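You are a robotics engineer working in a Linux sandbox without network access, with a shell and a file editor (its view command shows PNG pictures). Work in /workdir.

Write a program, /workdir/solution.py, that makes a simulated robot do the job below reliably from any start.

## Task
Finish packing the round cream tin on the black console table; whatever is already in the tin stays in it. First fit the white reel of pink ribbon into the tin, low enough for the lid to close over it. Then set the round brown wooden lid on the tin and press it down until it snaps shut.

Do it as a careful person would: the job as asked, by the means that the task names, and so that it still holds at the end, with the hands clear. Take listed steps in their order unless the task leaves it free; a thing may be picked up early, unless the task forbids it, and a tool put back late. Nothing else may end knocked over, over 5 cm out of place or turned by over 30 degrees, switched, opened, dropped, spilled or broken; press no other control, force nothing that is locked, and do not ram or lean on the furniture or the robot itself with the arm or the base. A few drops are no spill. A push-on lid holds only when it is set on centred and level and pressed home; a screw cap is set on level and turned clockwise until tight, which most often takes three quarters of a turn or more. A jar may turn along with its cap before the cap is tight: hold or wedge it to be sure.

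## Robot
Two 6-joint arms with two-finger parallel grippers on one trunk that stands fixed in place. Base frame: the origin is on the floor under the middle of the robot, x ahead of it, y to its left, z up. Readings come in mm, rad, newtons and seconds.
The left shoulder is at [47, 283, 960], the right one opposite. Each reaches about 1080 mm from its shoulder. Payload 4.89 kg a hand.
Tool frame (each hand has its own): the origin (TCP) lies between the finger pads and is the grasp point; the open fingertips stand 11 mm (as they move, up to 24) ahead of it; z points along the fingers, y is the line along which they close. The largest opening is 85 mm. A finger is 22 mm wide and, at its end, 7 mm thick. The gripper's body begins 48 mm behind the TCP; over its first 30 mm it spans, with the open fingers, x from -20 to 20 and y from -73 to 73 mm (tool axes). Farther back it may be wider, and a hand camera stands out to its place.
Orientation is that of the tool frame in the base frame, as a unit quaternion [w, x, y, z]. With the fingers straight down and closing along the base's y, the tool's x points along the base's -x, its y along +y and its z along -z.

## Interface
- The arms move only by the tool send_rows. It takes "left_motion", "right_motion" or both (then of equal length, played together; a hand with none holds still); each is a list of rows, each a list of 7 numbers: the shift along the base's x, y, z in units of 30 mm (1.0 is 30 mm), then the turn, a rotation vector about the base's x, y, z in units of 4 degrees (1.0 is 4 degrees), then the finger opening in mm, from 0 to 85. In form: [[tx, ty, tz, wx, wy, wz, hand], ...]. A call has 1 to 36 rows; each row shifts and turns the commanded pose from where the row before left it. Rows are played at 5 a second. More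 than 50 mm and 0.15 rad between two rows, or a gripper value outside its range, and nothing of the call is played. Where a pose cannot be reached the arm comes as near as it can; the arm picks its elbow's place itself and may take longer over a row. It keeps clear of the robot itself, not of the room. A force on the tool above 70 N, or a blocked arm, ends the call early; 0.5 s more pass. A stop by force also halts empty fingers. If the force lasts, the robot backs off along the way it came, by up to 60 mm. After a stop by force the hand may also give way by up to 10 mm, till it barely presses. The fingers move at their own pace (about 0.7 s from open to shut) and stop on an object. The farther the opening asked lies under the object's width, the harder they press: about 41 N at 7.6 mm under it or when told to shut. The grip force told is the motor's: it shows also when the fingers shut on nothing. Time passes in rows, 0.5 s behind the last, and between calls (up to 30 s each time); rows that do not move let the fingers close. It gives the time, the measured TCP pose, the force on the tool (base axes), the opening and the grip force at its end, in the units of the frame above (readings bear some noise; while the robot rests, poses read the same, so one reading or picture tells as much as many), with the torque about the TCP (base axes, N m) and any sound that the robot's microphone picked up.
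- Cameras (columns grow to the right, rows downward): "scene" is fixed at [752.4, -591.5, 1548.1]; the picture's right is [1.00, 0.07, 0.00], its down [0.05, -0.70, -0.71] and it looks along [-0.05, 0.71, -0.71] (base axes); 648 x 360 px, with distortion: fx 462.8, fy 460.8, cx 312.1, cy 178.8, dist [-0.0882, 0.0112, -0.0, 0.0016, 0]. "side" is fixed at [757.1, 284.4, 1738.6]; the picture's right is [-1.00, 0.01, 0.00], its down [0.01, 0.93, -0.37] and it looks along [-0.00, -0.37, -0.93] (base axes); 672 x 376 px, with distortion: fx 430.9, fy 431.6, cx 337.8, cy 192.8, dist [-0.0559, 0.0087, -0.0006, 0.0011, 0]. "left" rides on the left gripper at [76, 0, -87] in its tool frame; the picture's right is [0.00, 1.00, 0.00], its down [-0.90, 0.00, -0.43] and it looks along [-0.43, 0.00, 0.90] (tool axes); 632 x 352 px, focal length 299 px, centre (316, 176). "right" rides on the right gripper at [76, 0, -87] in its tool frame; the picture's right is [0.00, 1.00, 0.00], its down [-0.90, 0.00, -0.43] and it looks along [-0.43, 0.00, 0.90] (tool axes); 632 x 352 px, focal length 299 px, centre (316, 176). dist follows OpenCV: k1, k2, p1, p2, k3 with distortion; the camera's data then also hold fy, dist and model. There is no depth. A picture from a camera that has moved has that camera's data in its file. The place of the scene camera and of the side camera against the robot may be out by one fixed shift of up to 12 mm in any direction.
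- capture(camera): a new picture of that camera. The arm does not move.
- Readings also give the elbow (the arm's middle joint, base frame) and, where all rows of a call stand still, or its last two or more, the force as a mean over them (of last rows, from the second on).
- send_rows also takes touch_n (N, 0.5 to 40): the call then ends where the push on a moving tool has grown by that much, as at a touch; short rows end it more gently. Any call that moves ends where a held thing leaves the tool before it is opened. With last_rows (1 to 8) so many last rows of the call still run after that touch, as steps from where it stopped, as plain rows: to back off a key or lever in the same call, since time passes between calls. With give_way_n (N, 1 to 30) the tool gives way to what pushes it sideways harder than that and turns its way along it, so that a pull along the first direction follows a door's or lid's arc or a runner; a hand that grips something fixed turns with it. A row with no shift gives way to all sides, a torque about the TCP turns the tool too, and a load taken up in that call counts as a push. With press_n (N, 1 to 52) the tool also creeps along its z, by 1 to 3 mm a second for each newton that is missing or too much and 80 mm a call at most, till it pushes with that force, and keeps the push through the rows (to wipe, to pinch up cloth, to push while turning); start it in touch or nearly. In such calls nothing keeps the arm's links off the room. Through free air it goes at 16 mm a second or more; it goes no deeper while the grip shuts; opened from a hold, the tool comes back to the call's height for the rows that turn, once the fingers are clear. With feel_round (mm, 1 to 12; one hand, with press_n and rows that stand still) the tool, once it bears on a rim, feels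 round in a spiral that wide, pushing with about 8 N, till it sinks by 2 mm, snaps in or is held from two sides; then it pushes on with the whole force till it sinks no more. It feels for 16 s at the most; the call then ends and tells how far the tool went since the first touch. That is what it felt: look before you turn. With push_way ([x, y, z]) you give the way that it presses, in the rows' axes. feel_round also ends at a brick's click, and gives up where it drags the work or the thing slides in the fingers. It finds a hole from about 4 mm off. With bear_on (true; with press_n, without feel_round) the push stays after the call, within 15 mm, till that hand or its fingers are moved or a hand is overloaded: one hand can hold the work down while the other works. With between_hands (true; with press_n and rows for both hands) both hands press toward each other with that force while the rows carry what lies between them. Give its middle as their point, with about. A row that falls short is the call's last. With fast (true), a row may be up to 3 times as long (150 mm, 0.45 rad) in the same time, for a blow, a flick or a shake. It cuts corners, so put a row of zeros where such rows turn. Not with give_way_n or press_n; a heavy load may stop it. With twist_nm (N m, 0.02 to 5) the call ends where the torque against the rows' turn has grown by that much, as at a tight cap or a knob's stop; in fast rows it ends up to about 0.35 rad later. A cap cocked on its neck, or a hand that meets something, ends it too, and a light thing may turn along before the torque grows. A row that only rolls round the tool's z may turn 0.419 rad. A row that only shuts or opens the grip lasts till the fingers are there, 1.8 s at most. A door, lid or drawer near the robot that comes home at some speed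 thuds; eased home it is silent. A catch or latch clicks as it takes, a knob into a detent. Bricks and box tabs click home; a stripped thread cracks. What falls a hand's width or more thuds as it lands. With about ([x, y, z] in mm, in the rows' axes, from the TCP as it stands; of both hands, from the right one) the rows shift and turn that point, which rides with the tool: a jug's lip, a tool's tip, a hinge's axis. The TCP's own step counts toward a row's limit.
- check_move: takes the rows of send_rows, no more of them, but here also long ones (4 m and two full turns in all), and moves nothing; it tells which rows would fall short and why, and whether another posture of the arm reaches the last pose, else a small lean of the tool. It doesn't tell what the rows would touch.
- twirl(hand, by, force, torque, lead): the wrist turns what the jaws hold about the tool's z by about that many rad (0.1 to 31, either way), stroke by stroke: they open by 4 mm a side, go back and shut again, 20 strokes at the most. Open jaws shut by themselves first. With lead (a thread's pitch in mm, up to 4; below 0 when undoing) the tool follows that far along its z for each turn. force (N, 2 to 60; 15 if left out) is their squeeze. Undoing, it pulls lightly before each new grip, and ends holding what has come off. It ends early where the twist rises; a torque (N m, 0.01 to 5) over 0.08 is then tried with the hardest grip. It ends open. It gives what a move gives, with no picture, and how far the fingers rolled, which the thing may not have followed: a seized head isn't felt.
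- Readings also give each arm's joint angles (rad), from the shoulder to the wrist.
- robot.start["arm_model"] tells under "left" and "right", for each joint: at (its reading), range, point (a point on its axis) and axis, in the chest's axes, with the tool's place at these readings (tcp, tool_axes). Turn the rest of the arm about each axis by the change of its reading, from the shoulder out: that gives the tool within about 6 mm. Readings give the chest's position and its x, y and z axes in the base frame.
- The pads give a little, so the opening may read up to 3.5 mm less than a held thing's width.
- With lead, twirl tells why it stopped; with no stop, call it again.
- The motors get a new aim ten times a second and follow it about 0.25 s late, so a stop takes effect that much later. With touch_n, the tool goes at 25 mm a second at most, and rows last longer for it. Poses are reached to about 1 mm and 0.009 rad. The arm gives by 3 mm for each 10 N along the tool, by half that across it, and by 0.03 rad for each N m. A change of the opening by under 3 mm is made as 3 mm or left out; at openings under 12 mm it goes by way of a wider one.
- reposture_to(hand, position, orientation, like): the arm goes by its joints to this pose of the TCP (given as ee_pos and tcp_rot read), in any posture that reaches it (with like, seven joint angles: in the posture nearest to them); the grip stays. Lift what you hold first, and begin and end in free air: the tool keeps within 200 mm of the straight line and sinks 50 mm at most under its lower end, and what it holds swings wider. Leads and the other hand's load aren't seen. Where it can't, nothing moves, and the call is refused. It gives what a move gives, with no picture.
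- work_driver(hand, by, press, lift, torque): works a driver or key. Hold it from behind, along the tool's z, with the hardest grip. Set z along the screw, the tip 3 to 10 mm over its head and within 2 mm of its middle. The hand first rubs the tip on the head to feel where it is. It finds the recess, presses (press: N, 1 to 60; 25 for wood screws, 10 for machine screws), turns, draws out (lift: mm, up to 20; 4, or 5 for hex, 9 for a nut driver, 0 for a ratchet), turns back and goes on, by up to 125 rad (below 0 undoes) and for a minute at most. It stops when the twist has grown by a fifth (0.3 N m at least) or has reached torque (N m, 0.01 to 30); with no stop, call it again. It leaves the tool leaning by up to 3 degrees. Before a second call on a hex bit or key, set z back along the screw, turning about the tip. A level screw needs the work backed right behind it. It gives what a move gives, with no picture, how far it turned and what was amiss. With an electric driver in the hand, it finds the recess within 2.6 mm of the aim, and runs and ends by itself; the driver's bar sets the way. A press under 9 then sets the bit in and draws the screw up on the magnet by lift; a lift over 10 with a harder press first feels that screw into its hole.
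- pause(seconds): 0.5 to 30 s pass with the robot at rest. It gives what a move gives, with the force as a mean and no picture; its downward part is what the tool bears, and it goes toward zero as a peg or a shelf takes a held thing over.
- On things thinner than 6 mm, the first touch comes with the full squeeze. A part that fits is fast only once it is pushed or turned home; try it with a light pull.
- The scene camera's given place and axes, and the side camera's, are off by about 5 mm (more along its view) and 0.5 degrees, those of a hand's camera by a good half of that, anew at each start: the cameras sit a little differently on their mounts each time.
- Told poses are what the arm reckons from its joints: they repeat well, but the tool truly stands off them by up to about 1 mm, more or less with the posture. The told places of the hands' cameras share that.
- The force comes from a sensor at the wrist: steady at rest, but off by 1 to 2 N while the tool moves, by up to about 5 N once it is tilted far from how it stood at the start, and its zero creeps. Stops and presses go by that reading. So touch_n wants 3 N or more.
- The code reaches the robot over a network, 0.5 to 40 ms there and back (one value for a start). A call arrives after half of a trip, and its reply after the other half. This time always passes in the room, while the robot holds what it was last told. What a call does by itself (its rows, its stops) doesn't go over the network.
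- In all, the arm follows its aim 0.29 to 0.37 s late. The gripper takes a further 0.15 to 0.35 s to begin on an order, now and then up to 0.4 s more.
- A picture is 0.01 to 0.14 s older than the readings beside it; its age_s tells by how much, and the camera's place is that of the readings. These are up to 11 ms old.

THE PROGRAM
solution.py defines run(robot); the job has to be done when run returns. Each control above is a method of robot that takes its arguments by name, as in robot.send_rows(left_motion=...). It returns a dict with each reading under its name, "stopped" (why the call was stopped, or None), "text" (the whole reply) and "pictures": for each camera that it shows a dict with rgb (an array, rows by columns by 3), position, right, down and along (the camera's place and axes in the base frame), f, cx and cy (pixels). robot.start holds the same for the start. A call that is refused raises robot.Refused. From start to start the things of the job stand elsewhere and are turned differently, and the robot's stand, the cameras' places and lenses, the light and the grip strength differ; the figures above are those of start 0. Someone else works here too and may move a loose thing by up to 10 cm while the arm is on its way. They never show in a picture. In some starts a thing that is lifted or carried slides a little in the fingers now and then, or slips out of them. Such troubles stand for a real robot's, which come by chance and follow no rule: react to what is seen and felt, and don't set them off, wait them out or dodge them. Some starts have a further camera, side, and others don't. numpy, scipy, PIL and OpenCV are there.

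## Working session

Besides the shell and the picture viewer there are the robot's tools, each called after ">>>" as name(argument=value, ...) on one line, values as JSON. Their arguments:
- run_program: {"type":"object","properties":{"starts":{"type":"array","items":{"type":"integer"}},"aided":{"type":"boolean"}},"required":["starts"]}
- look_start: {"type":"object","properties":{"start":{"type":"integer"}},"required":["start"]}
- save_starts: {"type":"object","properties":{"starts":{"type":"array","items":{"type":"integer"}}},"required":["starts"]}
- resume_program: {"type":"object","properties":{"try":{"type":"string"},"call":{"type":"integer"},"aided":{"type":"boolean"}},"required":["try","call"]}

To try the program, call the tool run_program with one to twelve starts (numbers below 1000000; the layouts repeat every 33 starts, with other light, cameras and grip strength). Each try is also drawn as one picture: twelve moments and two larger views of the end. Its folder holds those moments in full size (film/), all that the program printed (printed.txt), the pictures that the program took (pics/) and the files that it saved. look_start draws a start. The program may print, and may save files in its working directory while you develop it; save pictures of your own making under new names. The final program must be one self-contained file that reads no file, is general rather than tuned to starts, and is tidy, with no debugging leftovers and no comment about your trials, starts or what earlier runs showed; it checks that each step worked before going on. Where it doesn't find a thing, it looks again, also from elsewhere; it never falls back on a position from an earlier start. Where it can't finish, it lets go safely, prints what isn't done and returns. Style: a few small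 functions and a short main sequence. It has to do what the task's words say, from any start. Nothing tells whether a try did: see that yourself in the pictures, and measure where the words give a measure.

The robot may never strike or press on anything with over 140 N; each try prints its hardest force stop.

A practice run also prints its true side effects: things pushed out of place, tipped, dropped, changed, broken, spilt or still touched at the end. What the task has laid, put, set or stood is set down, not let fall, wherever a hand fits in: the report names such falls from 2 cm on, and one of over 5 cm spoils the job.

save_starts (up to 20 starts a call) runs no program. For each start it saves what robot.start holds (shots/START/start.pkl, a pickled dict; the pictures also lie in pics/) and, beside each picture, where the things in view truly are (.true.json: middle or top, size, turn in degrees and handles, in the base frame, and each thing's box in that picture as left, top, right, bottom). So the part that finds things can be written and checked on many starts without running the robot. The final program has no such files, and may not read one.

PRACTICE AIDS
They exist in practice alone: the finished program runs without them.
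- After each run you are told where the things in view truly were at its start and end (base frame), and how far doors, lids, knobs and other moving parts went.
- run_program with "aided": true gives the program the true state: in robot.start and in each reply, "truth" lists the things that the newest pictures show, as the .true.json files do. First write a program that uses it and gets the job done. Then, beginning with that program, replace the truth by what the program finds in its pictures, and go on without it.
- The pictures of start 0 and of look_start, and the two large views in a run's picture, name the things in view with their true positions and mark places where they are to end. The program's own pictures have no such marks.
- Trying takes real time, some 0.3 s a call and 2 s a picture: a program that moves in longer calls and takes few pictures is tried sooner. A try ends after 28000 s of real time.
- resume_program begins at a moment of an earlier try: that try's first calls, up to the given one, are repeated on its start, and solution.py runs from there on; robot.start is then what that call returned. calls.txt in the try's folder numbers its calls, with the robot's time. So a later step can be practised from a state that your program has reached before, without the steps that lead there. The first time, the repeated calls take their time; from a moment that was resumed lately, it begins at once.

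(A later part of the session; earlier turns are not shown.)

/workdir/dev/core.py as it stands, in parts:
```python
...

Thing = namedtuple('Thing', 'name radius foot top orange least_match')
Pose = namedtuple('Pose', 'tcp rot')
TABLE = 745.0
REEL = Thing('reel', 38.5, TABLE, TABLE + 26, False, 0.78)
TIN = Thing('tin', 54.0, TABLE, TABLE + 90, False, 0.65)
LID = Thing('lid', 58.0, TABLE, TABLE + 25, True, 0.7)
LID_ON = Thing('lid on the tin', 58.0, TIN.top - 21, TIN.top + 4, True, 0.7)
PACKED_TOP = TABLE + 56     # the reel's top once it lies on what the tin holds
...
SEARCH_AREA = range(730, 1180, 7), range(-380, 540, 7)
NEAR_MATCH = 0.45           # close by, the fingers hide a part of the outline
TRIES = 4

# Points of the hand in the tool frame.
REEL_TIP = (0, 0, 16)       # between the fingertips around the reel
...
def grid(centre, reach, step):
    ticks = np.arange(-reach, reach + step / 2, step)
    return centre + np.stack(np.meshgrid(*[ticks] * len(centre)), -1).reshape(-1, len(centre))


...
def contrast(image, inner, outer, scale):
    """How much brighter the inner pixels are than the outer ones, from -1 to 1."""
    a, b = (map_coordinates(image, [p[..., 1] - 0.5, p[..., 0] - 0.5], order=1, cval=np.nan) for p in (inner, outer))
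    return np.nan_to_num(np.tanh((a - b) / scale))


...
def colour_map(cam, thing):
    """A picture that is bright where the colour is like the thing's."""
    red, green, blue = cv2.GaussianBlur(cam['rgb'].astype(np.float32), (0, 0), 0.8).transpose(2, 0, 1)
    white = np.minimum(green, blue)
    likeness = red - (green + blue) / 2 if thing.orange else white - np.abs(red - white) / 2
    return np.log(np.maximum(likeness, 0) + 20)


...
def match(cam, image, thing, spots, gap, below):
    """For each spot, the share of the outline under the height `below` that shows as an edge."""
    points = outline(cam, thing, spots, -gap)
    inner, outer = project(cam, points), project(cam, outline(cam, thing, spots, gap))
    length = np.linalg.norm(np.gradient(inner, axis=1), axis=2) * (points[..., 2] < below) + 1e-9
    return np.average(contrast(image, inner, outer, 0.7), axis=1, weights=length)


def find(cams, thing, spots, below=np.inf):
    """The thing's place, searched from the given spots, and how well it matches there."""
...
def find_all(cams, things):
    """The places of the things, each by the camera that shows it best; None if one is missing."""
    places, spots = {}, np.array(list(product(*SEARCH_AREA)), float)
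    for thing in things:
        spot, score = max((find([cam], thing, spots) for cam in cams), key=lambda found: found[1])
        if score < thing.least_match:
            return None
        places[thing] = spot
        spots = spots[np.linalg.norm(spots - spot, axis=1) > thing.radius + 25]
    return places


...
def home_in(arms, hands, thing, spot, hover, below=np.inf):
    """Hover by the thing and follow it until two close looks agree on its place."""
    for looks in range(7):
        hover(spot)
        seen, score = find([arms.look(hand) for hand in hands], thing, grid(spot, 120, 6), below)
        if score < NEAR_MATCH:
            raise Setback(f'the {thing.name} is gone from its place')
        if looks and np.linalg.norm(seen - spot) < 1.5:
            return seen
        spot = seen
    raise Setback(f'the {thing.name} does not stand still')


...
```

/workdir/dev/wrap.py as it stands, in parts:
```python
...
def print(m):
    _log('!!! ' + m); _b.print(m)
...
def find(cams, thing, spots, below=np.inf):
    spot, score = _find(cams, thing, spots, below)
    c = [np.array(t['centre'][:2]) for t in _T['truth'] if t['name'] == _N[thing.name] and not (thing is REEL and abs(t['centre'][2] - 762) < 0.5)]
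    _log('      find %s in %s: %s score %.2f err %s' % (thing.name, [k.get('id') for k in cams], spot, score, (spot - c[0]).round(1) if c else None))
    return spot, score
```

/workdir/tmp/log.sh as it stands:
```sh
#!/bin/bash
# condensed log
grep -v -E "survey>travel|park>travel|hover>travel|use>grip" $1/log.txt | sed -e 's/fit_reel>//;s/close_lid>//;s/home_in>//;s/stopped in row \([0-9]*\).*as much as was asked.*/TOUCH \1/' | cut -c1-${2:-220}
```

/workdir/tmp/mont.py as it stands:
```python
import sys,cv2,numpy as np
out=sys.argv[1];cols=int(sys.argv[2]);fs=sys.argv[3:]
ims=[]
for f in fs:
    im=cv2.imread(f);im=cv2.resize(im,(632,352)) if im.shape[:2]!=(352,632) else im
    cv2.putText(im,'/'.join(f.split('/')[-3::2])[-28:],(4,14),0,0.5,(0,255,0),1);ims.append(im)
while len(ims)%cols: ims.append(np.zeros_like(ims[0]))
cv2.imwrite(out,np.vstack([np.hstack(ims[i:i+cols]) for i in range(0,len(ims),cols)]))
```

```bash
cd /workdir; echo ==38; tmp/log.sh runs/013_start38 215 | grep -v "^      find.* in \['[0-9]*_right'\]" | sed -n 1,42p | cut -c1-215
```

```text
==38
      find tin in ['003_left']: [1064.5   123.75] score 0.83 err [ 0.5 -2.2]
      find lid in ['003_left']: [ 981.25 -123.25] score 0.87 err [ 1.2 -3.2]
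      find reel in ['003_left']: [933.   274.75] score 0.96 err [ 1.  -2.2]
      find tin in ['011_left']: [1065.5  124. ] score 0.63 err [ 1.5 -2. ]
      find tin in ['013_left']: [1065.25  124.  ] score 0.62 err [ 1.2 -2. ]
 14  21.8 arrange>fetch_tin: l[1034.8, 81.4, 872.2] F[-1.4, -0.2, 1.6] w36.5 | eel[932, 277, 758] tin[1064, 126, 790]y125 lid[980, -120, 757] 
 15  24.5 arrange>fetch_tin>feel: l[1035.0, 82.1, 831.9] F[-1.4, -0.8, 2.0] w36.5 | eel[932, 277, 758] tin[1064, 126, 790]y125 lid[980, -120, 757] 
 16  26.2 arrange>fetch_tin>grip: l[1034.9, 82.0, 831.8] F[-1.3, -1.1, 1.9] w8.0 | eel[932, 277, 758] tin[1066, 122, 790]~1y121 lid[980, -120, 757] 
 17  27.5 arrange>fetch_tin: l[1035.9, 82.0, 840.8] F[-1.2, -0.4, 0.0] w8.0 | eel[932, 277, 758] tin[1067, 122, 800]~1y121 eel[1067, 122, 772]~1 lid[980, -120, 757] 
 18  30.4 arrange>fetch_tin: l[944.2, 40.9, 841.2] F[-0.7, -0.4, 0.1] w8.0 | eel[932, 277, 758] tin[975, 81, 800]~1y120 eel[975, 81, 772]~1 lid[980, -120, 757] 
 19  32.0 arrange>fetch_tin>feel: l[944.3, 40.7, 831.9] F[-1.0, -0.6, 2.4] w8.0 | eel[932, 277, 758] tin[975, 81, 791]~1y121 eel[975, 81, 763]~1 lid[980, -120, 757] TOUCH 3
 20  33.5 arrange>fetch_tin>grip: l[944.3, 40.7, 831.9] F[-1.2, -0.7, 2.2] w36.0 | eel[932, 277, 758] tin[975, 81, 790]y121 lid[980, -120, 757] 
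 21  34.7 arrange>fetch_tin>rise: l[944.4, 40.8, 899.3] F[-0.4, -0.9, 1.4] w36.0 | eel[932, 277, 758] tin[975, 81, 790]y121 lid[980, -120, 757] 
      find tin in ['024_left']: [976.5  79.5] score 0.95 err [ 1.5 -1.5]
      find lid in ['024_left']: [ 981.75 -124.  ] score 0.86 err [ 1.8 -4. ]
      find reel in ['024_left']: [933.25 275.  ] score 0.96 err [ 1.2 -2. ]
      find reel in ['032_left']: [912.5 204.5] score 0.97 err [ 0.5 -0.5]
      find reel in ['037_left']: [912.5  204.25] score 0.98 err [ 0.5 -0.8]
 38  58.3 put_reel>feel: l[907.7, 205.0, 776.6] F[0.1, 0.0, 0.5] w85.1 | eel[912, 205, 758] tin[975, 81, 790]y121 lid[980, -120, 757] 
 39  60.4 put_reel>grip: l[907.6, 205.0, 777.1] F[-0.1, 0.2, 1.4] w72.0 | eel[912, 204, 758]~1 tin[975, 81, 790]y121 lid[980, -120, 757] 
      find tin in ['044_left']: [975.5  80. ] score 0.83 err [ 0.5 -1. ]
      find tin in ['046_left']: [975.    80.25] score 0.84 err [ 0.  -0.8]
 47  70.7 put_reel>feel: l[969.2, 81.8, 839.9] F[0.2, 0.4, 1.7] w72.0 | eel[974, 80, 821] tin[975, 81, 790]y121 lid[980, -120, 757] 
 48  76.6 put_reel>grip: l[969.4, 81.8, 839.4] F[0.3, 0.2, -0.6] w76.5 | eel[973, 81, 822] tin[974, 81, 790]y121 lid[980, -120, 757] 
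 49  77.7 put_reel>rise: l[969.7, 81.8, 899.1] F[0.3, -0.2, -1.1] w76.8 | eel[973, 81, 882] tin[974, 81, 850]~1y121 eel[973, 81, 822]~1 lid[980, -120, 757] 
      find tin in ['053_left']: [973.75  82.25] score 0.61 err [ 0.8 -0.8]
      find tin in ['055_left']: [973.5   82.25] score 0.65 err [ 0.5 -0.8]
 56  87.6 touch_top>feel: l[975.0, 82.0, 828.9] F[-0.4, -0.3, 0.7] w72.0 | eel[979, 80, 810]~1 tin[973, 83, 790]y118 lid[980, -120, 757] TOUCH 16
 57  89.0 arrange>survey>rise: l[974.1, 81.9, 901.2] F[0.4, -0.3, 0.1] w72.0 | eel[978, 81, 882]~1 tin[972, 83, 863]y118 eel[972, 82, 835] lid[980, -120, 757] 
      find tin in ['060_left']: [1036.  485.] score 0.38 err [285. 335.]
      find tin in ['064_left']: [1112.    405.75] score 0.37 err [324.  295.8]
      find tin in ['068_left']: [797.5  293.25] score 0.36 err [82.5 53.2]
      find lid on the tin in ['072_left']: [922.5 -57. ] score 0.31 err [-57.5  63. ]
      find lid on the tin in ['076_left']: [922.5 -61.5] score 0.38 err [-57.5  58.5]
      find lid on the tin in ['080_left']: [898.25 -51.5 ] score 0.32 err [-81.8  68.5]
!!! Trouble while closing the lid: not all of these were found: tin, lid.
      find tin in ['084_left']: [1034.5   483.75] score 0.41 err [282.5 333.8]
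      find tin in ['088_left']: [898.   169.75] score 0.37 err [109.   59.8]
      find tin in ['092_left']: [794.75 293.5 ] score 0.37 err [80.8 52.5]
      find lid on the tin in ['096_left']: [922.5 -57.5] score 0.33 err [-57.5  62.5]
      find lid on the tin in ['100_left']: [923. -61.] score 0.39 err [-57.  59.]
      find lid on the tin in ['104_left']: [898.75 -52.  ] score 0.32 err [-81.2  68. ]
```

```bash
cd /workdir && for s in 49 58 65 43 47; do echo ==$s; tmp/log.sh runs/013_start$s 200 | grep -B5 -m1 '!!!'; done
```

```text
==49
      find tin in ['043_right']: [1003.  -61.] score 0.56 err [1. 0.]
 44  62.1 put_reel>feel: r[995.0, -64.5, 845.6] F[-1.2, -0.3, -0.8] w75.9 | eel[1003, -62, 829] tin[1002, -62, 790]y-173 lid[930, -170, 757] TOUCH 12
 45  63.5 put_reel>grip: r[995.0, -64.5, 845.6] F[-0.8, -0.8, -1.5] w80.8 | eel[1002, -63, 788] tin[1002, -62, 790]y-173 lid[930, -170, 757] 
 46  64.6 put_reel>rise: r[994.4, -64.4, 899.7] F[-0.9, -0.5, -1.8] w80.8 | eel[1002, -63, 788] tin[1002, -62, 790]y-173 lid[930, -170, 757] 
      find tin in ['050_right']: [1002.25  -62.  ] score 0.42 err [0.2 0. ]
!!! Trouble while fitting the reel into the tin: the tin is gone from its place.
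==58
      find tin in ['022_right']: [1019.5   -76.75] score 0.58 err [-0.5 -0.8]
 23  32.9 put_reel>feel: r[1012.2, -79.0, 845.6] F[-0.5, -0.3, 0.6] w76.8 | eel[1020, -76, 829]~1 tin[1020, -76, 790]y68 lid[880, -220, 757] TOUCH 12
 24  34.1 put_reel>grip: r[1011.9, -79.7, 845.7] F[-0.8, -0.1, -0.4] w81.6 | eel[1020, -78, 788] tin[1019, -78, 790]y67 lid[880, -220, 757] 
 25  35.1 put_reel>rise: r[1012.1, -79.7, 900.0] F[0.2, 0.1, -0.2] w81.6 | eel[1020, -78, 788] tin[1019, -78, 790]y67 lid[880, -220, 757] 
      find tin in ['029_right']: [1019.5   -78.25] score 0.41 err [ 0.5 -0.2]
!!! Trouble while fitting the reel into the tin: the tin is gone from its place.
==65
      find lid in ['003_left']: [ 876.5 -116.5] score 0.95 err [-3.5  3.5]
      find lid in ['004_right']: [ 877.  -119.5] score 0.96 err [-3.   0.5]
      find reel in ['003_left']: [814.25 191.75] score 0.98 err [0.2 3.8]
      find reel in ['004_right']: [813.  188.5] score 0.94 err [-1.   0.5]
      find tin in ['011_left']: [1020.25   74.75] score 0.42 err [0.2 1.8]
!!! Trouble while fitting the reel into the tin: the tin is gone from its place.
==43
      find tin in ['027_right']: [1013.75  -74.5 ] score 0.57 err [0.8 0.5]
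 28  37.1 put_reel>feel: r[1007.0, -77.2, 841.4] F[-1.2, -0.4, -0.1] w71.6 | eel[1017, -74, 822]~3 tin[1013, -75, 790]y-166 lid[930, -220, 757] TOUCH 12
 29  42.9 put_reel>grip: r[1007.1, -77.2, 841.1] F[-1.1, -0.5, -0.8] w77.5 | eel[1017, -75, 824]~2 tin[1012, -76, 791]~1y-166 eel[1011, -76, 763]~1 lid[930, -220, 757] 
 30  44.0 put_reel>rise: r[1006.4, -77.3, 899.7] F[-1.2, 0.3, -1.9] w77.5 | eel[1016, -76, 882]~2 tin[1011, -76, 849]~1y-166 eel[1010, -76, 821]~1 lid[930, -220, 757] 
      find tin in ['034_right']: [1016.75  -70.  ] score 0.44 err [-1.2 -1. ]
!!! Trouble while fitting the reel into the tin: the tin is gone from its place.
==47
      find tin in ['022_left']: [972.  94.] score 0.80 err [ 1. -1.]
 23  32.5 put_reel>feel: l[966.4, 96.1, 840.0] F[0.0, -0.3, 1.3] w72.4 | eel[975, 92, 821]~2 tin[971, 95, 790]y-120 lid[980, -120, 757] 
 24  38.4 put_reel>grip: l[966.5, 95.8, 838.7] F[0.6, 0.1, -1.1] w77.5 | eel[975, 93, 822]~2 tin[971, 96, 790]y-120 lid[980, -120, 757] 
 25  39.5 put_reel>rise: l[966.5, 95.9, 900.0] F[0.2, 0.4, -1.6] w77.5 | eel[975, 93, 883]~2 tin[971, 96, 851]y-120 eel[971, 96, 823] lid[980, -120, 757] 
      find tin in ['029_left']: [922.25  99.25] score 0.39 err [0.2 0.2]
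!!! Trouble while fitting the reel into the tin: the tin is gone from its place.
```

```bash
cd /workdir && cat > tmp/looks.py <<'E'
import json,glob,re,numpy as np
from PIL import Image
def load(run):
    L=[json.loads(l) for l in open(run+'/looks.jsonl')]
    F=sorted(f for f in glob.glob(run+'/pics/*.png') if not f.split('/')[-1].startswith('000'))
    out=[]
    js=[(f,json.load(open(f[:-4]+'.json'))) for f in F]
    k=0
    for l in L:
        hand=l['id'].split('_')[1]
        while k<len(js) and not(js[k][0].endswith(hand+'.png') and np.allclose(js[k][1]['along'],l['cam']['along'],atol=2e-3) and np.linalg.norm(np.array(js[k][1]['position'])-l['cam']['position'])<25): k+=1
        if k>=len(js): break
        l['file']=js[k][0];k+=1;out.append(l)
    return out
def cam(l):
    c={k:(np.array(v) if isinstance(v,list) else v) for k,v in l['cam'].items()}
    c['rgb']=np.array(Image.open(l['file']).convert('RGB'));return c
def by(run,id): return next(l for l in load(run) if l['id']==id)
if __name__=='__main__':
    import sys
    print(' '.join(by('runs/'+a.split(':')[0],a.split(':')[1])['file'] for a in sys.argv[1:]))
E
python3 tmp/mont.py tmp/m.png 2 $(python3 tmp/looks.py 013_start38:046_left 013_start61:041_left 013_start49:043_right 013_start49:050_right 013_start65:011_left 013_start47:029_left 2>&1 | tail -1) 2>&1 | tail -3; grep -n "put_reel>grip" runs/013_start*/log.txt | cut -c1-130
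```

```text
    im=cv2.imread(f);im=cv2.resize(im,(632,352)) if im.shape[:2]!=(352,632) else im
                                                    ^^^^^^^^
AttributeError: 'NoneType' object has no attribute 'shape'
runs/013_start33/log.txt:19: 15  22.5 fit_reel>put_reel>grip: l[870.9, 188.3, 775.6] F[-0.8, 0.1, 2.3] w76.3 | eel[879, 187, 758] 
runs/013_start33/log.txt:28: 24  34.4 fit_reel>put_reel>grip: l[962.0, -9.1, 845.6] F[-1.1, 0.2, -0.1] w81.2 | eel[968, -12, 788] 
runs/013_start35/log.txt:44: 36  52.9 fit_reel>put_reel>grip: l[857.4, 118.8, 775.8] F[-0.8, -0.3, 0.8] w76.8 | eel[866, 115, 758]
runs/013_start35/log.txt:53: 45  64.5 fit_reel>put_reel>grip: l[986.8, 39.3, 844.3] F[-1.4, 0.3, -0.1] w80.7 | eel[995, 34, 788] t
runs/013_start37/log.txt:44: 36  54.1 fit_reel>put_reel>grip: l[790.1, 403.9, 776.9] F[0.5, -0.1, 0.7] w75.3 | eel[795, 405, 758] 
runs/013_start37/log.txt:53: 45  66.7 fit_reel>put_reel>grip: l[949.5, 133.8, 844.6] F[0.7, -0.2, -0.1] w81.3 | eel[954, 133, 788]
runs/013_start38/log.txt:47: 39  60.4 fit_reel>put_reel>grip: l[907.6, 205.0, 777.1] F[-0.1, 0.2, 1.4] w72.0 | eel[912, 204, 758]~
runs/013_start38/log.txt:56: 48  76.6 fit_reel>put_reel>grip: l[969.4, 81.8, 839.4] F[0.3, 0.2, -0.6] w76.5 | eel[973, 81, 822] ti
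runs/013_start43/log.txt:22: 18  25.3 fit_reel>put_reel>grip: r[855.3, -107.1, 775.2] F[-1.3, -0.1, 0.3] w76.0 | eel[864, -104, 75
runs/013_start43/log.txt:33: 29  42.9 fit_reel>put_reel>grip: r[1007.1, -77.2, 841.1] F[-1.1, -0.5, -0.8] w77.5 | eel[1017, -75, 8
runs/013_start47/log.txt:19: 15  21.7 fit_reel>put_reel>grip: l[903.8, 291.7, 776.0] F[0.2, 0.1, 0.0] w75.6 | eel[910, 291, 758] t
runs/013_start47/log.txt:28: 24  38.4 fit_reel>put_reel>grip: l[966.5, 95.8, 838.7] F[0.6, 0.1, -1.1] w77.5 | eel[975, 93, 822]~2 
runs/013_start49/log.txt:44: 36  52.2 fit_reel>put_reel>grip: r[825.1, 7.8, 775.2] F[-1.1, -0.3, -0.3] w75.9 | eel[832, 12, 758] t
runs/013_start49/log.txt:53: 45  63.5 fit_reel>put_reel>grip: r[995.0, -64.5, 845.6] F[-0.8, -0.8, -1.5] w80.8 | eel[1002, -63, 78
runs/013_start50/log.txt:19: 15  20.4 fit_reel>put_reel>grip: l[823.5, 384.6, 777.8] F[-0.1, 0.5, 0.2] w76.6 | eel[827, 384, 758] 
runs/013_start50/log.txt:28: 24  32.8 fit_reel>put_reel>grip: l[853.6, 69.5, 844.5] F[-0.3, -0.1, 0.2] w81.5 | eel[857, 70, 788] t
runs/013_start57/log.txt:19: 15  21.6 fit_reel>put_reel>grip: r[853.0, 100.6, 775.4] F[0.2, -1.0, 0.5] w76.9 | eel[858, 103, 758] 
runs/013_start57/log.txt:28: 24  33.7 fit_reel>put_reel>grip: r[985.5, -65.0, 846.7] F[0.0, -1.1, 0.0] w81.7 | eel[990, -64, 788] 
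runs/013_start58/log.txt:19: 15  21.4 fit_reel>put_reel>grip: r[800.4, 213.7, 774.7] F[-0.3, -0.7, 0.8] w76.8 | eel[807, 219, 758]
runs/013_start58/log.txt:28: 24  34.1 fit_reel>put_reel>grip: r[1011.9, -79.7, 845.7] F[-0.8, -0.1, -0.4] w81.6 | eel[1020, -78, 7
runs/013_start61/log.txt:47: 39  58.0 fit_reel>put_reel>grip: l[882.5, 236.4, 777.2] F[-0.3, -0.5, 0.0] w76.0 | eel[887, 235, 758]
runs/013_start61/log.txt:56: 48  69.6 fit_reel>put_reel>grip: l[953.1, 126.5, 845.3] F[-0.3, -0.5, -0.6] w81.3 | eel[957, 123, 788
```

```bash
cd /workdir && sed -n 18,29p runs/013_start47/log.txt | cut -c1-330; echo; sed -n 21,34p runs/013_start43/log.txt | cut -c1-330;  python3 tmp/looks.py 013_start38:046_left 013_start49:043_right 013_start49:050_right 013_start65:011_left 013_start47:029_left 2>&1 | tail -3
```

```text
 14  19.4 fit_reel>put_reel>feel: l[903.8, 291.7, 775.7] F[0.7, 0.2, -0.3] w85.2 | eel[910, 290, 758] tin[971, 95, 790]y-120 lid[980, -120, 757] 
 15  21.7 fit_reel>put_reel>grip: l[903.8, 291.7, 776.0] F[0.2, 0.1, 0.0] w75.6 | eel[910, 291, 758] tin[971, 95, 790]y-120 lid[980, -120, 757] 
 16  23.2 fit_reel>put_reel>approach>home_in>hover>travel>rise: l[903.9, 291.6, 899.7] F[0.0, -0.3, -1.2] w75.6 | eel[910, 291, 882] tin[971, 95, 790]y-120 
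 17  25.7 fit_reel>put_reel>approach>home_in>hover>travel: l[904.0, 94.9, 899.6] F[0.3, 0.1, -0.9] w72.8 | eel[913, 92, 881]~1 tin[971, 95, 790]y-120 lid[980, -120, 757] 
 18  26.8 fit_reel>put_reel>approach>home_in>hover>travel: l[965.6, 95.6, 900.4] F[0.1, 0.0, -0.7] w72.8 | eel[975, 92, 882]~1 tin[971, 95, 790]y-120 lid[980, -120, 757] 
 19  28.1 fit_reel>put_reel>approach>home_in>hover>travel: l[965.3, 95.9, 883.9] F[0.6, 0.2, -0.4] w72.8 | eel[975, 92, 865]~1 tin[971, 95, 790]y-120 lid[980, -120, 757] 
      find tin in ['020_left']: [971.    94.25] score 0.75 err [ 0.  -0.8]
 21  29.4 fit_reel>put_reel>approach>home_in>hover>travel: l[965.3, 95.9, 883.9] F[0.3, 0.2, -0.3] w72.8 | eel[975, 92, 865]~1 tin[971, 95, 790]y-120 lid[980, -120, 757] 
      find tin in ['022_left']: [972.  94.] score 0.80 err [ 1. -1.]
 23  32.5 fit_reel>put_reel>feel: l[966.4, 96.1, 840.0] F[0.0, -0.3, 1.3] w72.4 | eel[975, 92, 821]~2 tin[971, 95, 790]y-120 lid[980, -120, 757] 
 24  38.4 fit_reel>put_reel>grip: l[966.5, 95.8, 838.7] F[0.6, 0.1, -1.1] w77.5 | eel[975, 93, 822]~2 tin[971, 96, 790]y-120 lid[980, -120, 757] 
 25  39.5 fit_reel>put_reel>rise: l[966.5, 95.9, 900.0] F[0.2, 0.4, -1.6] w77.5 | eel[975, 93, 883]~2 tin[971, 96, 851]y-120 eel[971, 96, 823] lid[980, -120, 757] 

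 17  23.2 fit_reel>put_reel>feel: r[855.4, -107.1, 775.0] F[-1.3, 0.3, 0.5] w85.2 | eel[863, -104, 758] tin[1013, -75, 790]y-166 lid[930, -220, 757] 
 18  25.3 fit_reel>put_reel>grip: r[855.3, -107.1, 775.2] F[-1.3, -0.1, 0.3] w76.0 | eel[864, -104, 758] tin[1013, -75, 790]y-166 lid[930, -220, 757] 
 19  26.7 fit_reel>put_reel>approach>home_in>hover>travel>rise: r[855.1, -106.9, 899.1] F[-1.2, -0.2, -0.5] w76.0 | eel[863, -104, 882] tin[1013, -75, 790]y-166 lid[930, -220, 757] 
 20  27.7 fit_reel>put_reel>approach>home_in>hover>travel: r[854.9, -77.5, 900.7] F[-1.0, 0.0, 0.1] w76.0 | eel[863, -75, 884] tin[1013, -75, 790]y-166 lid[930, -220, 757] 
 21  29.9 fit_reel>put_reel>approach>home_in>hover>travel: r[1003.8, -77.0, 900.0] F[-1.4, 0.2, -0.4] w71.6 | eel[1014, -74, 881]~3 tin[1013, -75, 790]y-166 lid[930, -220, 757] 
 22  31.2 fit_reel>put_reel>approach>home_in>hover>travel: r[1003.5, -77.0, 882.7] F[-1.0, 0.3, -0.2] w71.6 | eel[1014, -74, 863]~3 tin[1013, -75, 790]y-166 lid[930, -220, 757] 
      find tin in ['023_right']: [1014.25  -74.5 ] score 0.57 err [1.2 0.5]
 24  32.5 fit_reel>put_reel>approach>home_in>hover>travel: r[1006.8, -77.5, 882.6] F[-1.7, 0.1, -0.1] w71.6 | eel[1017, -75, 863]~3 tin[1013, -75, 790]y-166 lid[930, -220, 757] 
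      find tin in ['025_right']: [1012.75  -74.75] score 0.53 err [-0.2  0.2]
 26  33.8 fit_reel>put_reel>approach>home_in>hover>travel: r[1005.6, -77.6, 883.7] F[-1.4, 0.0, -0.2] w71.6 | eel[1016, -74, 864]~3 tin[1013, -75, 790]y-166 lid[930, -220, 757] 
      find tin in ['027_right']: [1013.75  -74.5 ] score 0.57 err [0.8 0.5]
 28  37.1 fit_reel>put_reel>feel: r[1007.0, -77.2, 841.4] F[-1.2, -0.4, -0.1] w71.6 | eel[1017, -74, 822]~3 tin[1013, -75, 790]y-166 lid[930, -220, 757] stopped in row 12 (right hand): the force on the tool changed by as much as was asked; the commanded pose now lies on the row's line, as far along as the tool got
 29  42.9 fit_reel>put_reel>grip: r[1007.1, -77.2, 841.1] F[-1.1, -0.5, -0.8] w77.5 | eel[1017, -75, 824]~2 tin[1012, -76, 791]~1y-166 eel[1011, -76, 763]~1 lid[930, -220, 757] 
 30  44.0 fit_reel>put_reel>rise: r[1006.4, -77.3, 899.7] F[-1.2, 0.3, -1.9] w77.5 | eel[1016, -76, 882]~2 tin[1011, -76, 849]~1y-166 eel[1010, -76, 821]~1 lid[930, -220, 757] 
runs/013_start38/pics/057_left.png runs/013_start49/pics/053_right.png runs/013_start49/pics/062_right.png runs/013_start65/pics/014_left.png runs/013_start47/pics/036_left.png
```

```bash
cd /workdir && python3 tmp/mont.py tmp/m.png 2 runs/013_start38/pics/057_left.png runs/013_start49/pics/053_right.png runs/013_start49/pics/062_right.png runs/013_start65/pics/014_left.png $(python3 tmp/looks.py 013_start58:029_right 013_start57:022_right)
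```

```text
(no output)
```

View /workdir/tmp/m.png

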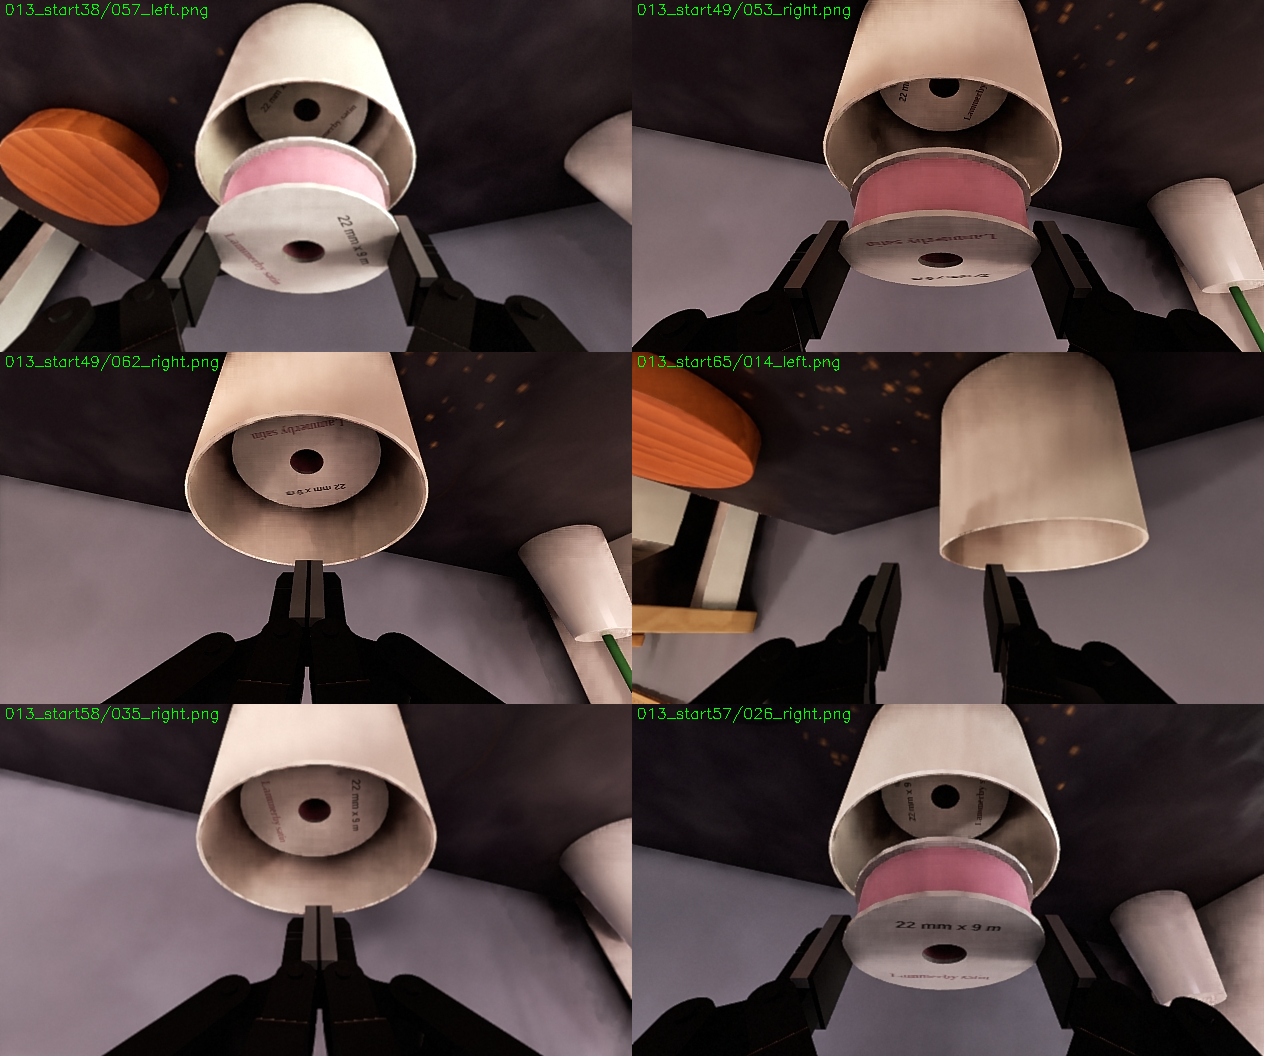

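```bash
cd /workdir && cat > tmp/vtest.py <<'E'
import sys,os,re,glob,pickle,numpy as np,importlib
sys.path[:0]=['dev','tmp']
import looks,core
from multiprocessing import Pool
N={'reel':'ribbon reel','tin':'round tin','lid':'round tin lid','lid on the tin':'round tin lid'}
def cases(pat):
    out=[]
    for run in sorted(glob.glob(pat)):
        if not os.path.exists(run+'/looks.jsonl'): continue
        L={l['id']:l for l in looks.load(run)};seen=set()
        for line in open(run+('/log.txt' if os.path.exists(run+'/log.txt') else '/printed.txt')):
            if line.startswith(('!!!','Trouble')) and run.endswith(('013_start38','013_start43','013_start47')): break
            m=re.match(r"\s+find (.*) in \[(.*?)\]:",line)
            if not m: continue
            ids=re.findall(r"'(.*?)'",m[2])
            if any(i not in L for i in ids): continue
            l=L[ids[0]];who=l['who']
            if 'return_tin>approach' in who: continue
            t=[x['centre'] for x in l['truth'] if x['name']==N[m[1]] and not(m[1]=='reel' and x['centre'][2]>760.5)]
            if not t: continue
            t=t[0]
            if abs(t[2]-{'reel':758,'tin':790,'lid':757,'lid on the tin':827}[m[1]])>4: continue
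            kind='survey' if 'survey' in who else 'seat' if 'seat_lid' in who else 'touch' if 'touch_top' in who else 'fetch' if 'fetch_tin' in who else 'clamp' if 'set_lid' in who else 'reel'
            key=(m[1],kind,tuple(t),tuple(np.round(np.array(l['cam']['position'])/15)))
            if key in seen: continue
            seen.add(key);out.append((run[5:],m[1],kind,[L[i] for i in ids],t))
    return out
def one(c):
    run,name,kind,ls,t=c;thing={x.name:x for x in(core.REEL,core.TIN,core.LID,core.LID_ON)}[name]
    cams=[looks.cam(l) for l in ls];t=np.array(t[:2])
    below={'seat':820,'reel':835}.get(kind,np.inf) if name=='tin' else np.inf
    spots=np.array(list(core.product(*core.SEARCH_AREA)),float) if kind=='survey' else core.grid(t+[2,-3],120,6)
    s,sc=core.find(cams,thing,spots,below)
    far=spots[np.linalg.norm(spots-t,axis=1)>45]
    fs,fsc=core.find(cams,thing,far,below)
    return run,name,kind,ls[0]['id'],s-t,sc,fsc,fs
if __name__=='__main__':
    C=cases('runs/01[1-9]*')+cases('runs/0[2-9]*')
    if len(sys.argv)>1: C=[c for c in C if c[1] in sys.argv[1].split(',')]
    R=Pool(os.cpu_count()).map(one,C,chunksize=4)
    for key in sorted({(r[1],r[2]) for r in R}):
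        rr=[r for r in R if (r[1],r[2])==key];e=np.array([np.linalg.norm(r[4]) for r in rr]);sc=np.array([r[5] for r in rr]);f=np.array([r[6] for r in rr]);ok=e<10
        print('%-15s %-7s n=%3d wrong=%d err med %.1f max %.1f bias %s | score min %.2f p10 %.2f med %.2f | false med %.2f max %.2f'%(*key,len(rr),(~ok).sum(),np.median(e[ok]),e[ok].max(),np.mean([r[4] for r,k in zip(rr,ok) if k],0).round(1),sc[ok].min(),np.percentile(sc[ok],10),np.median(sc[ok]),np.median(f),f.max()), rr[int(np.where(ok,sc,9).argmin())][0],rr[int(np.where(ok,sc,9).argmin())][3],'|',rr[int(f.argmax())][0],rr[int(f.argmax())][3])
    pickle.dump(R,open('tmp/vtest.pkl','wb'))
E
nproc; time OMP_NUM_THREADS=1 python3 tmp/vtest.py
```

```text
2
lid             clamp   n= 14 wrong=0 err med 1.0 max 1.8 bias [0.1 0.7] | score min 0.59 p10 0.60 med 0.66 | false med 0.13 max 0.18 013_start50 042_left | 012_start16 063_left
lid             survey  n= 53 wrong=0 err med 2.0 max 4.9 bias [-0.3  0.2] | score min 0.74 p10 0.78 med 0.95 | false med 0.36 max 0.51 011_start26 003_left | 012_start2 070_left
lid             touch   n=  3 wrong=0 err med 1.2 max 1.6 bias [0.2 0.8] | score min 0.87 p10 0.87 med 0.88 | false med 0.09 max 0.10 013_start33 047_right | 011_start26 044_right
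lid on the tin  survey  n= 40 wrong=0 err med 1.9 max 9.4 bias [0.7 1.4] | score min 0.37 p10 0.62 med 0.87 | false med 0.26 max 0.34 013_start35 142_right | 012_start2 139_left
lid on the tin  touch   n= 12 wrong=0 err med 0.9 max 2.0 bias [0.2 0. ] | score min 0.76 p10 0.83 med 0.87 | false med 0.10 max 0.15 012_start2 151_left | 013_start61 114_left
reel            reel    n= 23 wrong=1 err med 0.7 max 1.6 bias [ 0.  -0.1] | score min 0.53 p10 0.93 med 0.97 | false med 0.29 max 0.56 012_start2 032_left | 013_start61 032_left
reel            survey  n= 39 wrong=8 err med 1.5 max 5.6 bias [-0.4 -0. ] | score min 0.76 p10 0.93 med 0.98 | false med 0.66 max 0.71 012_start5 004_right | 013_start58 003_left
tin             fetch   n= 16 wrong=2 err med 1.3 max 2.3 bias [ 0.3 -0.6] | score min 0.37 p10 0.48 med 0.59 | false med 0.23 max 0.26 011_start28 011_left | 013_start38 011_left
tin             reel    n= 18 wrong=0 err med 1.0 max 2.2 bias [ 0.3 -0.2] | score min 0.51 p10 0.56 med 0.70 | false med 0.36 max 0.58 012_start2 053_left | 013_start37 041_left
tin             seat    n= 13 wrong=0 err med 0.8 max 1.3 bias [0.2 0.2] | score min 0.53 p10 0.62 med 0.73 | false med 0.19 max 0.24 012_start2 114_left | 012_start2 114_left
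tin             survey  n= 89 wrong=2 err med 1.9 max 6.5 bias [-1.1  0.2] | score min 0.38 p10 0.56 med 0.80 | false med 0.34 max 0.58 013_start49 003_left | 013_start37 024_left
tin             touch   n= 20 wrong=0 err med 1.0 max 2.3 bias [ 0.3 -0.1] | score min 0.39 p10 0.42 med 0.70 | false med 0.19 max 0.31 013_start47 029_left | 013_start47 029_left
real	0m40.416s
user	1m13.550s
sys	0m4.872s
```

```bash
cd /workdir && python3 - <<'E'
import pickle,numpy as np
for r in pickle.load(open('tmp/vtest.pkl','rb')):
    if np.linalg.norm(r[4])>4.5 or (r[1]=='reel' and r[5]<0.85): print(r[:4],r[4].round(1),round(r[5],2),round(r[6],2))
E
grep -n -B3 -A4 "032_left" runs/012_start2/printed.txt | cut -c1-200;  grep -n -B2 -A3 "032_left" runs/013_start61/log.txt | cut -c1-200
```

```text
('011_start26', 'reel', 'survey', '004_right') [218.5  30.2] 0.68 0.68
('011_start28', 'reel', 'survey', '004_right') [243.  71.] 0.64 0.64
('012_start16', 'tin', 'survey', '003_left') [-5.8  3. ] 0.52 0.37
('012_start16', 'tin', 'survey', '024_left') [-3.8  3. ] 0.78 0.28
('012_start2', 'reel', 'reel', '032_left') [1.2 0. ] 0.53 0.15
('012_start28', 'reel', 'survey', '004_right') [243.5  71.2] 0.65 0.65
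('012_start28', 'reel', 'reel', '032_left') [-12.8  -5.5] 0.82 0.31
('012_start5', 'reel', 'survey', '004_right') [-1.  -5.5] 0.76 0.68
('013_start35', 'tin', 'survey', '004_right') [3.5 3.8] 0.47 0.34
('013_start35', 'reel', 'survey', '004_right') [2.2 4.5] 0.9 0.69
('013_start35', 'tin', 'survey', '025_right') [2.8 4. ] 0.65 0.34
('013_start35', 'lid on the tin', 'survey', '103_right') [5.8 6.5] 0.64 0.21
('013_start35', 'lid on the tin', 'survey', '107_right') [5.2 6. ] 0.87 0.23
('013_start35', 'lid on the tin', 'survey', '128_right') [5.2 5.5] 0.86 0.22
('013_start35', 'lid on the tin', 'survey', '142_right') [6.2 7. ] 0.37 0.2
('013_start37', 'reel', 'survey', '004_right') [ 203.8 -233.2] 0.4 0.4
('013_start38', 'tin', 'survey', '004_right') [-5.  -1.8] 0.63 0.32
('013_start38', 'reel', 'survey', '004_right') [-3.2 -3.5] 0.78 0.69
('013_start47', 'reel', 'survey', '004_right') [203.2  19. ] 0.69 0.69
('013_start50', 'reel', 'survey', '004_right') [191.5 -76. ] 0.63 0.63
('013_start57', 'tin', 'survey', '003_left') [-4.2  3.2] 0.74 0.34
('013_start57', 'lid', 'survey', '003_left') [-2.8  4. ] 0.94 0.37
('013_start57', 'tin', 'survey', '036_left') [-4.2  2.8] 0.72 0.29
('013_start58', 'reel', 'survey', '004_right') [208.8 -12.5] 0.7 0.7
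('013_start58', 'tin', 'survey', '033_left') [ 48.8 555.5] 0.39 0.39
('013_start61', 'tin', 'survey', '004_right') [ -65.  -562.8] 0.4 0.4
('013_start61', 'reel', 'survey', '004_right') [242.8  71.8] 0.59 0.59
('013_start65', 'lid', 'survey', '003_left') [-3.5  3.5] 0.95 0.41
('013_start65', 'tin', 'fetch', '011_left') [15.5  2.5] 0.35 0.22
('013_start65', 'tin', 'fetch', '023_left') [15.2  2.5] 0.35 0.22
37- 29  43.8 fit_reel>put_reel>approach>home_in>hover>travel: l[759.8, 118.7, 899.8] F[-1.2, -0.3, 0.7] w85.1 | eel[866, 115, 758] tin[994, 37, 790]y-118 lid[880, -220, 757] 
38- 30  45.1 fit_reel>put_reel>approach>home_in>hover>travel: l[857.9, 118.6, 900.2] F[-0.3, -0.5, 0.8] w85.1 | eel[866, 115, 758] tin[994, 37, 790]y-118 lid[880, -220, 757] 
39- 31  46.7 fit_reel>put_reel>approach>home_in>hover>travel: l[858.2, 119.2, 809.5] F[0.1, -0.5, 0.5] w85.1 | eel[804, 45, 758] tin[994, 37, 790]y-118 lid[880, -220, 757] 
40:      find reel in ['032_left']: [978.5  43.5] score 0.48 err [174.5  -1.5]
41-Trouble while fitting the reel into the tin: the reel has moved out of reach.
42- 33  48.0 fit_reel>arrange>survey>rise: l[858.3, 119.4, 900.3] F[-0.1, -0.3, 0.1] w85.1 | eel[804, 45, 758] tin[994, 37, 790]y-118 lid[880, -220, 757] 
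43- 34  49.7 fit_reel>arrange>survey>travel: l[759.8, 119.6, 900.7] F[-0.1, -0.7, 0.0] w85.1 r[599.9, -149.5, 1039.5] F[-0.1, 0.0, 0.7] w85.1 | eel[804, 45, 758] tin[994, 37, 790]y-118 lid[880, -220, 
44- 35  51.7 fit_reel>arrange>survey>travel: l[759.8, 149.8, 1039.9] F[0.2, -0.3, -0.2] w85.1 r[760.3, -150.3, 1040.2] F[0.4, 0.7, 0.0] w85.1 | eel[804, 45, 758] tin[994, 37, 790]y-118 lid[880, -220, 
38- 30  47.0 fit_reel>put_reel>approach>home_in>hover>travel: l[821.6, 239.7, 900.4] F[-1.1, -0.3, -0.6] w85.2 | eel[827, 240, 758] tin[957, 126, 790]y24 lid[930, -120, 757] 
39- 31  48.6 fit_reel>put_reel>approach>home_in>hover>travel: l[821.2, 239.9, 811.8] F[-0.3, -0.4, 0.0] w85.2 | eel[887, 236, 758] tin[957, 126, 790]y24 lid[930, -120, 757] 
40:      find reel in ['032_left']: [886.25 235.5 ] score 0.94 err [-0.8 -0.5]
41- 33  50.0 fit_reel>put_reel>approach>home_in>hover>travel>rise: l[821.0, 240.0, 899.5] F[-0.3, -0.2, -1.0] w85.2 | eel[887, 236, 758] tin[957, 126, 790]y24 lid[930, -120, 757] 
42- 34  51.0 fit_reel>put_reel>approach>home_in>hover>travel: l[821.6, 236.9, 900.2] F[0.0, 0.3, -0.6] w85.2 | eel[887, 236, 758] tin[957, 126, 790]y24 lid[930, -120, 757] 
43- 35  52.0 fit_reel>put_reel>approach>home_in>hover>travel: l[882.2, 236.2, 899.3] F[-0.2, -0.4, -0.8] w85.2 | eel[887, 236, 758] tin[957, 126, 790]y24 lid[930, -120, 757] 
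```

```bash
cd /workdir && cp dev/core.py tmp/core_v1.py && python3 - <<'E'
p='dev/core.py'; s=open(p).read()
def rep(a,b,n=1):
    global s
    assert s.count(a)==n,(a,s.count(a))
    s=s.replace(a,b)
rep("""'name radius foot top orange least_match')""","""'name radius foot top colour far_match near_match')""")
rep("TABLE + 26, False, 0.78)","TABLE + 26, 'white', 0.78, 0.7)")
rep("TABLE + 90, False, 0.65)","TABLE + 90, 'cream', 0.65, 0.45)")
rep("TABLE + 25, True, 0.7)","TABLE + 25, 'brown', 0.7, 0.4)")
rep("TIN.top + 4, True, 0.7)","TIN.top + 4, 'brown', 0.6, 0.5)")
rep("NEAR_MATCH = 0.45           # close by, the fingers hide a part of the outline\n","")
rep("thing.least_match","thing.far_match")
rep("score < NEAR_MATCH","score < thing.near_match")
rep("""    likeness = red - (green + blue) / 2 if thing.orange else white - np.abs(red - white) / 2
""","""    likeness = {'white': white - np.abs(red - white) / 2,
                'cream': np.minimum(green + K1 * (green - blue) + K3 * (red - blue), K2 * blue),
                'brown': red - (green + blue) / 2}[thing.colour]
""")
rep("""    length = np.linalg.norm(np.gradient(inner, axis=1), axis=2) * (points[..., 2] < below) + 1e-9
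    return np.average(contrast(image, inner, outer, 0.7), axis=1, weights=length)
""","""    length = np.linalg.norm(np.gradient(inner, axis=1), axis=2) * (points[..., 2] < below) + 1e-9
    in_view = ((inner > 0) & (inner < image.shape[::-1])).all(-1)
    edge = np.average(contrast(image, inner, outer, 0.7), axis=1, weights=length)
    return edge / np.maximum(np.average(in_view, axis=1, weights=length), K4)
""")
rep("TRIES = 4\n","TRIES = 4\nimport os;K1,K2,K3,K4=map(float,os.environ.get('K','1,9,0,1').split(','))\n")
open(p,'w').write(s)
E
for K in 1,9,0,1 2,9,0,1 1,9,0.5,1 2,2,0,1 ; do echo K=$K; K=$K OMP_NUM_THREADS=1 python3 tmp/vtest.py tin | cut -c17-135; done
```

```text
K=1,9,0,1
fetch   n= 16 wrong=2 err med 1.3 max 2.3 bias [ 0.3 -0.5] | score min 0.47 p10 0.62 med 0.68 | false med 0.25 max 0.27
reel    n= 18 wrong=0 err med 1.0 max 2.1 bias [ 0.2 -0.2] | score min 0.57 p10 0.58 med 0.72 | false med 0.37 max 0.59
seat    n= 13 wrong=0 err med 0.8 max 1.3 bias [0.2 0.1] | score min 0.74 p10 0.77 med 0.83 | false med 0.19 max 0.25 0
survey  n= 89 wrong=0 err med 2.0 max 6.4 bias [-1.2  0.2] | score min 0.43 p10 0.58 med 0.85 | false med 0.41 max 0.58
touch   n= 20 wrong=0 err med 1.0 max 2.3 bias [ 0.2 -0. ] | score min 0.39 p10 0.56 med 0.74 | false med 0.19 max 0.33
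K=2,9,0,1
fetch   n= 16 wrong=2 err med 1.3 max 2.3 bias [ 0.3 -0.5] | score min 0.49 p10 0.64 med 0.70 | false med 0.26 max 0.28
reel    n= 18 wrong=0 err med 1.0 max 2.1 bias [ 0.2 -0.2] | score min 0.57 p10 0.58 med 0.72 | false med 0.38 max 0.60
seat    n= 13 wrong=0 err med 0.8 max 1.3 bias [0.2 0.1] | score min 0.75 p10 0.79 med 0.85 | false med 0.20 max 0.22 0
survey  n= 89 wrong=0 err med 2.1 max 6.6 bias [-1.3  0.1] | score min 0.44 p10 0.60 med 0.88 | false med 0.43 max 0.59
touch   n= 20 wrong=0 err med 1.0 max 2.3 bias [ 0.3 -0. ] | score min 0.40 p10 0.59 med 0.74 | false med 0.20 max 0.33
K=1,9,0.5,1
fetch   n= 16 wrong=2 err med 1.3 max 2.3 bias [ 0.3 -0.5] | score min 0.48 p10 0.64 med 0.69 | false med 0.25 max 0.27
reel    n= 18 wrong=0 err med 1.0 max 2.1 bias [ 0.2 -0.2] | score min 0.58 p10 0.58 med 0.72 | false med 0.37 max 0.59
seat    n= 13 wrong=0 err med 1.0 max 1.3 bias [0.2 0.1] | score min 0.76 p10 0.80 med 0.85 | false med 0.19 max 0.22 0
survey  n= 89 wrong=0 err med 2.0 max 6.6 bias [-1.3  0.2] | score min 0.43 p10 0.59 med 0.86 | false med 0.43 max 0.58
touch   n= 20 wrong=0 err med 1.0 max 2.3 bias [0.3 0. ] | score min 0.39 p10 0.58 med 0.74 | false med 0.20 max 0.33 0
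K=2,2,0,1
fetch   n= 16 wrong=2 err med 1.3 max 2.3 bias [ 0.3 -0.5] | score min 0.49 p10 0.65 med 0.70 | false med 0.26 max 0.28
reel    n= 18 wrong=0 err med 1.0 max 2.1 bias [ 0.2 -0.2] | score min 0.57 p10 0.58 med 0.72 | false med 0.37 max 0.60
seat    n= 13 wrong=0 err med 0.8 max 1.3 bias [0.2 0.1] | score min 0.75 p10 0.79 med 0.85 | false med 0.20 max 0.22 0
survey  n= 89 wrong=0 err med 2.1 max 6.6 bias [-1.3  0.1] | score min 0.43 p10 0.59 med 0.88 | false med 0.36 max 0.59
touch   n= 20 wrong=0 err med 0.9 max 2.3 bias [ 0.3 -0. ] | score min 0.40 p10 0.59 med 0.74 | false med 0.18 max 0.33
```

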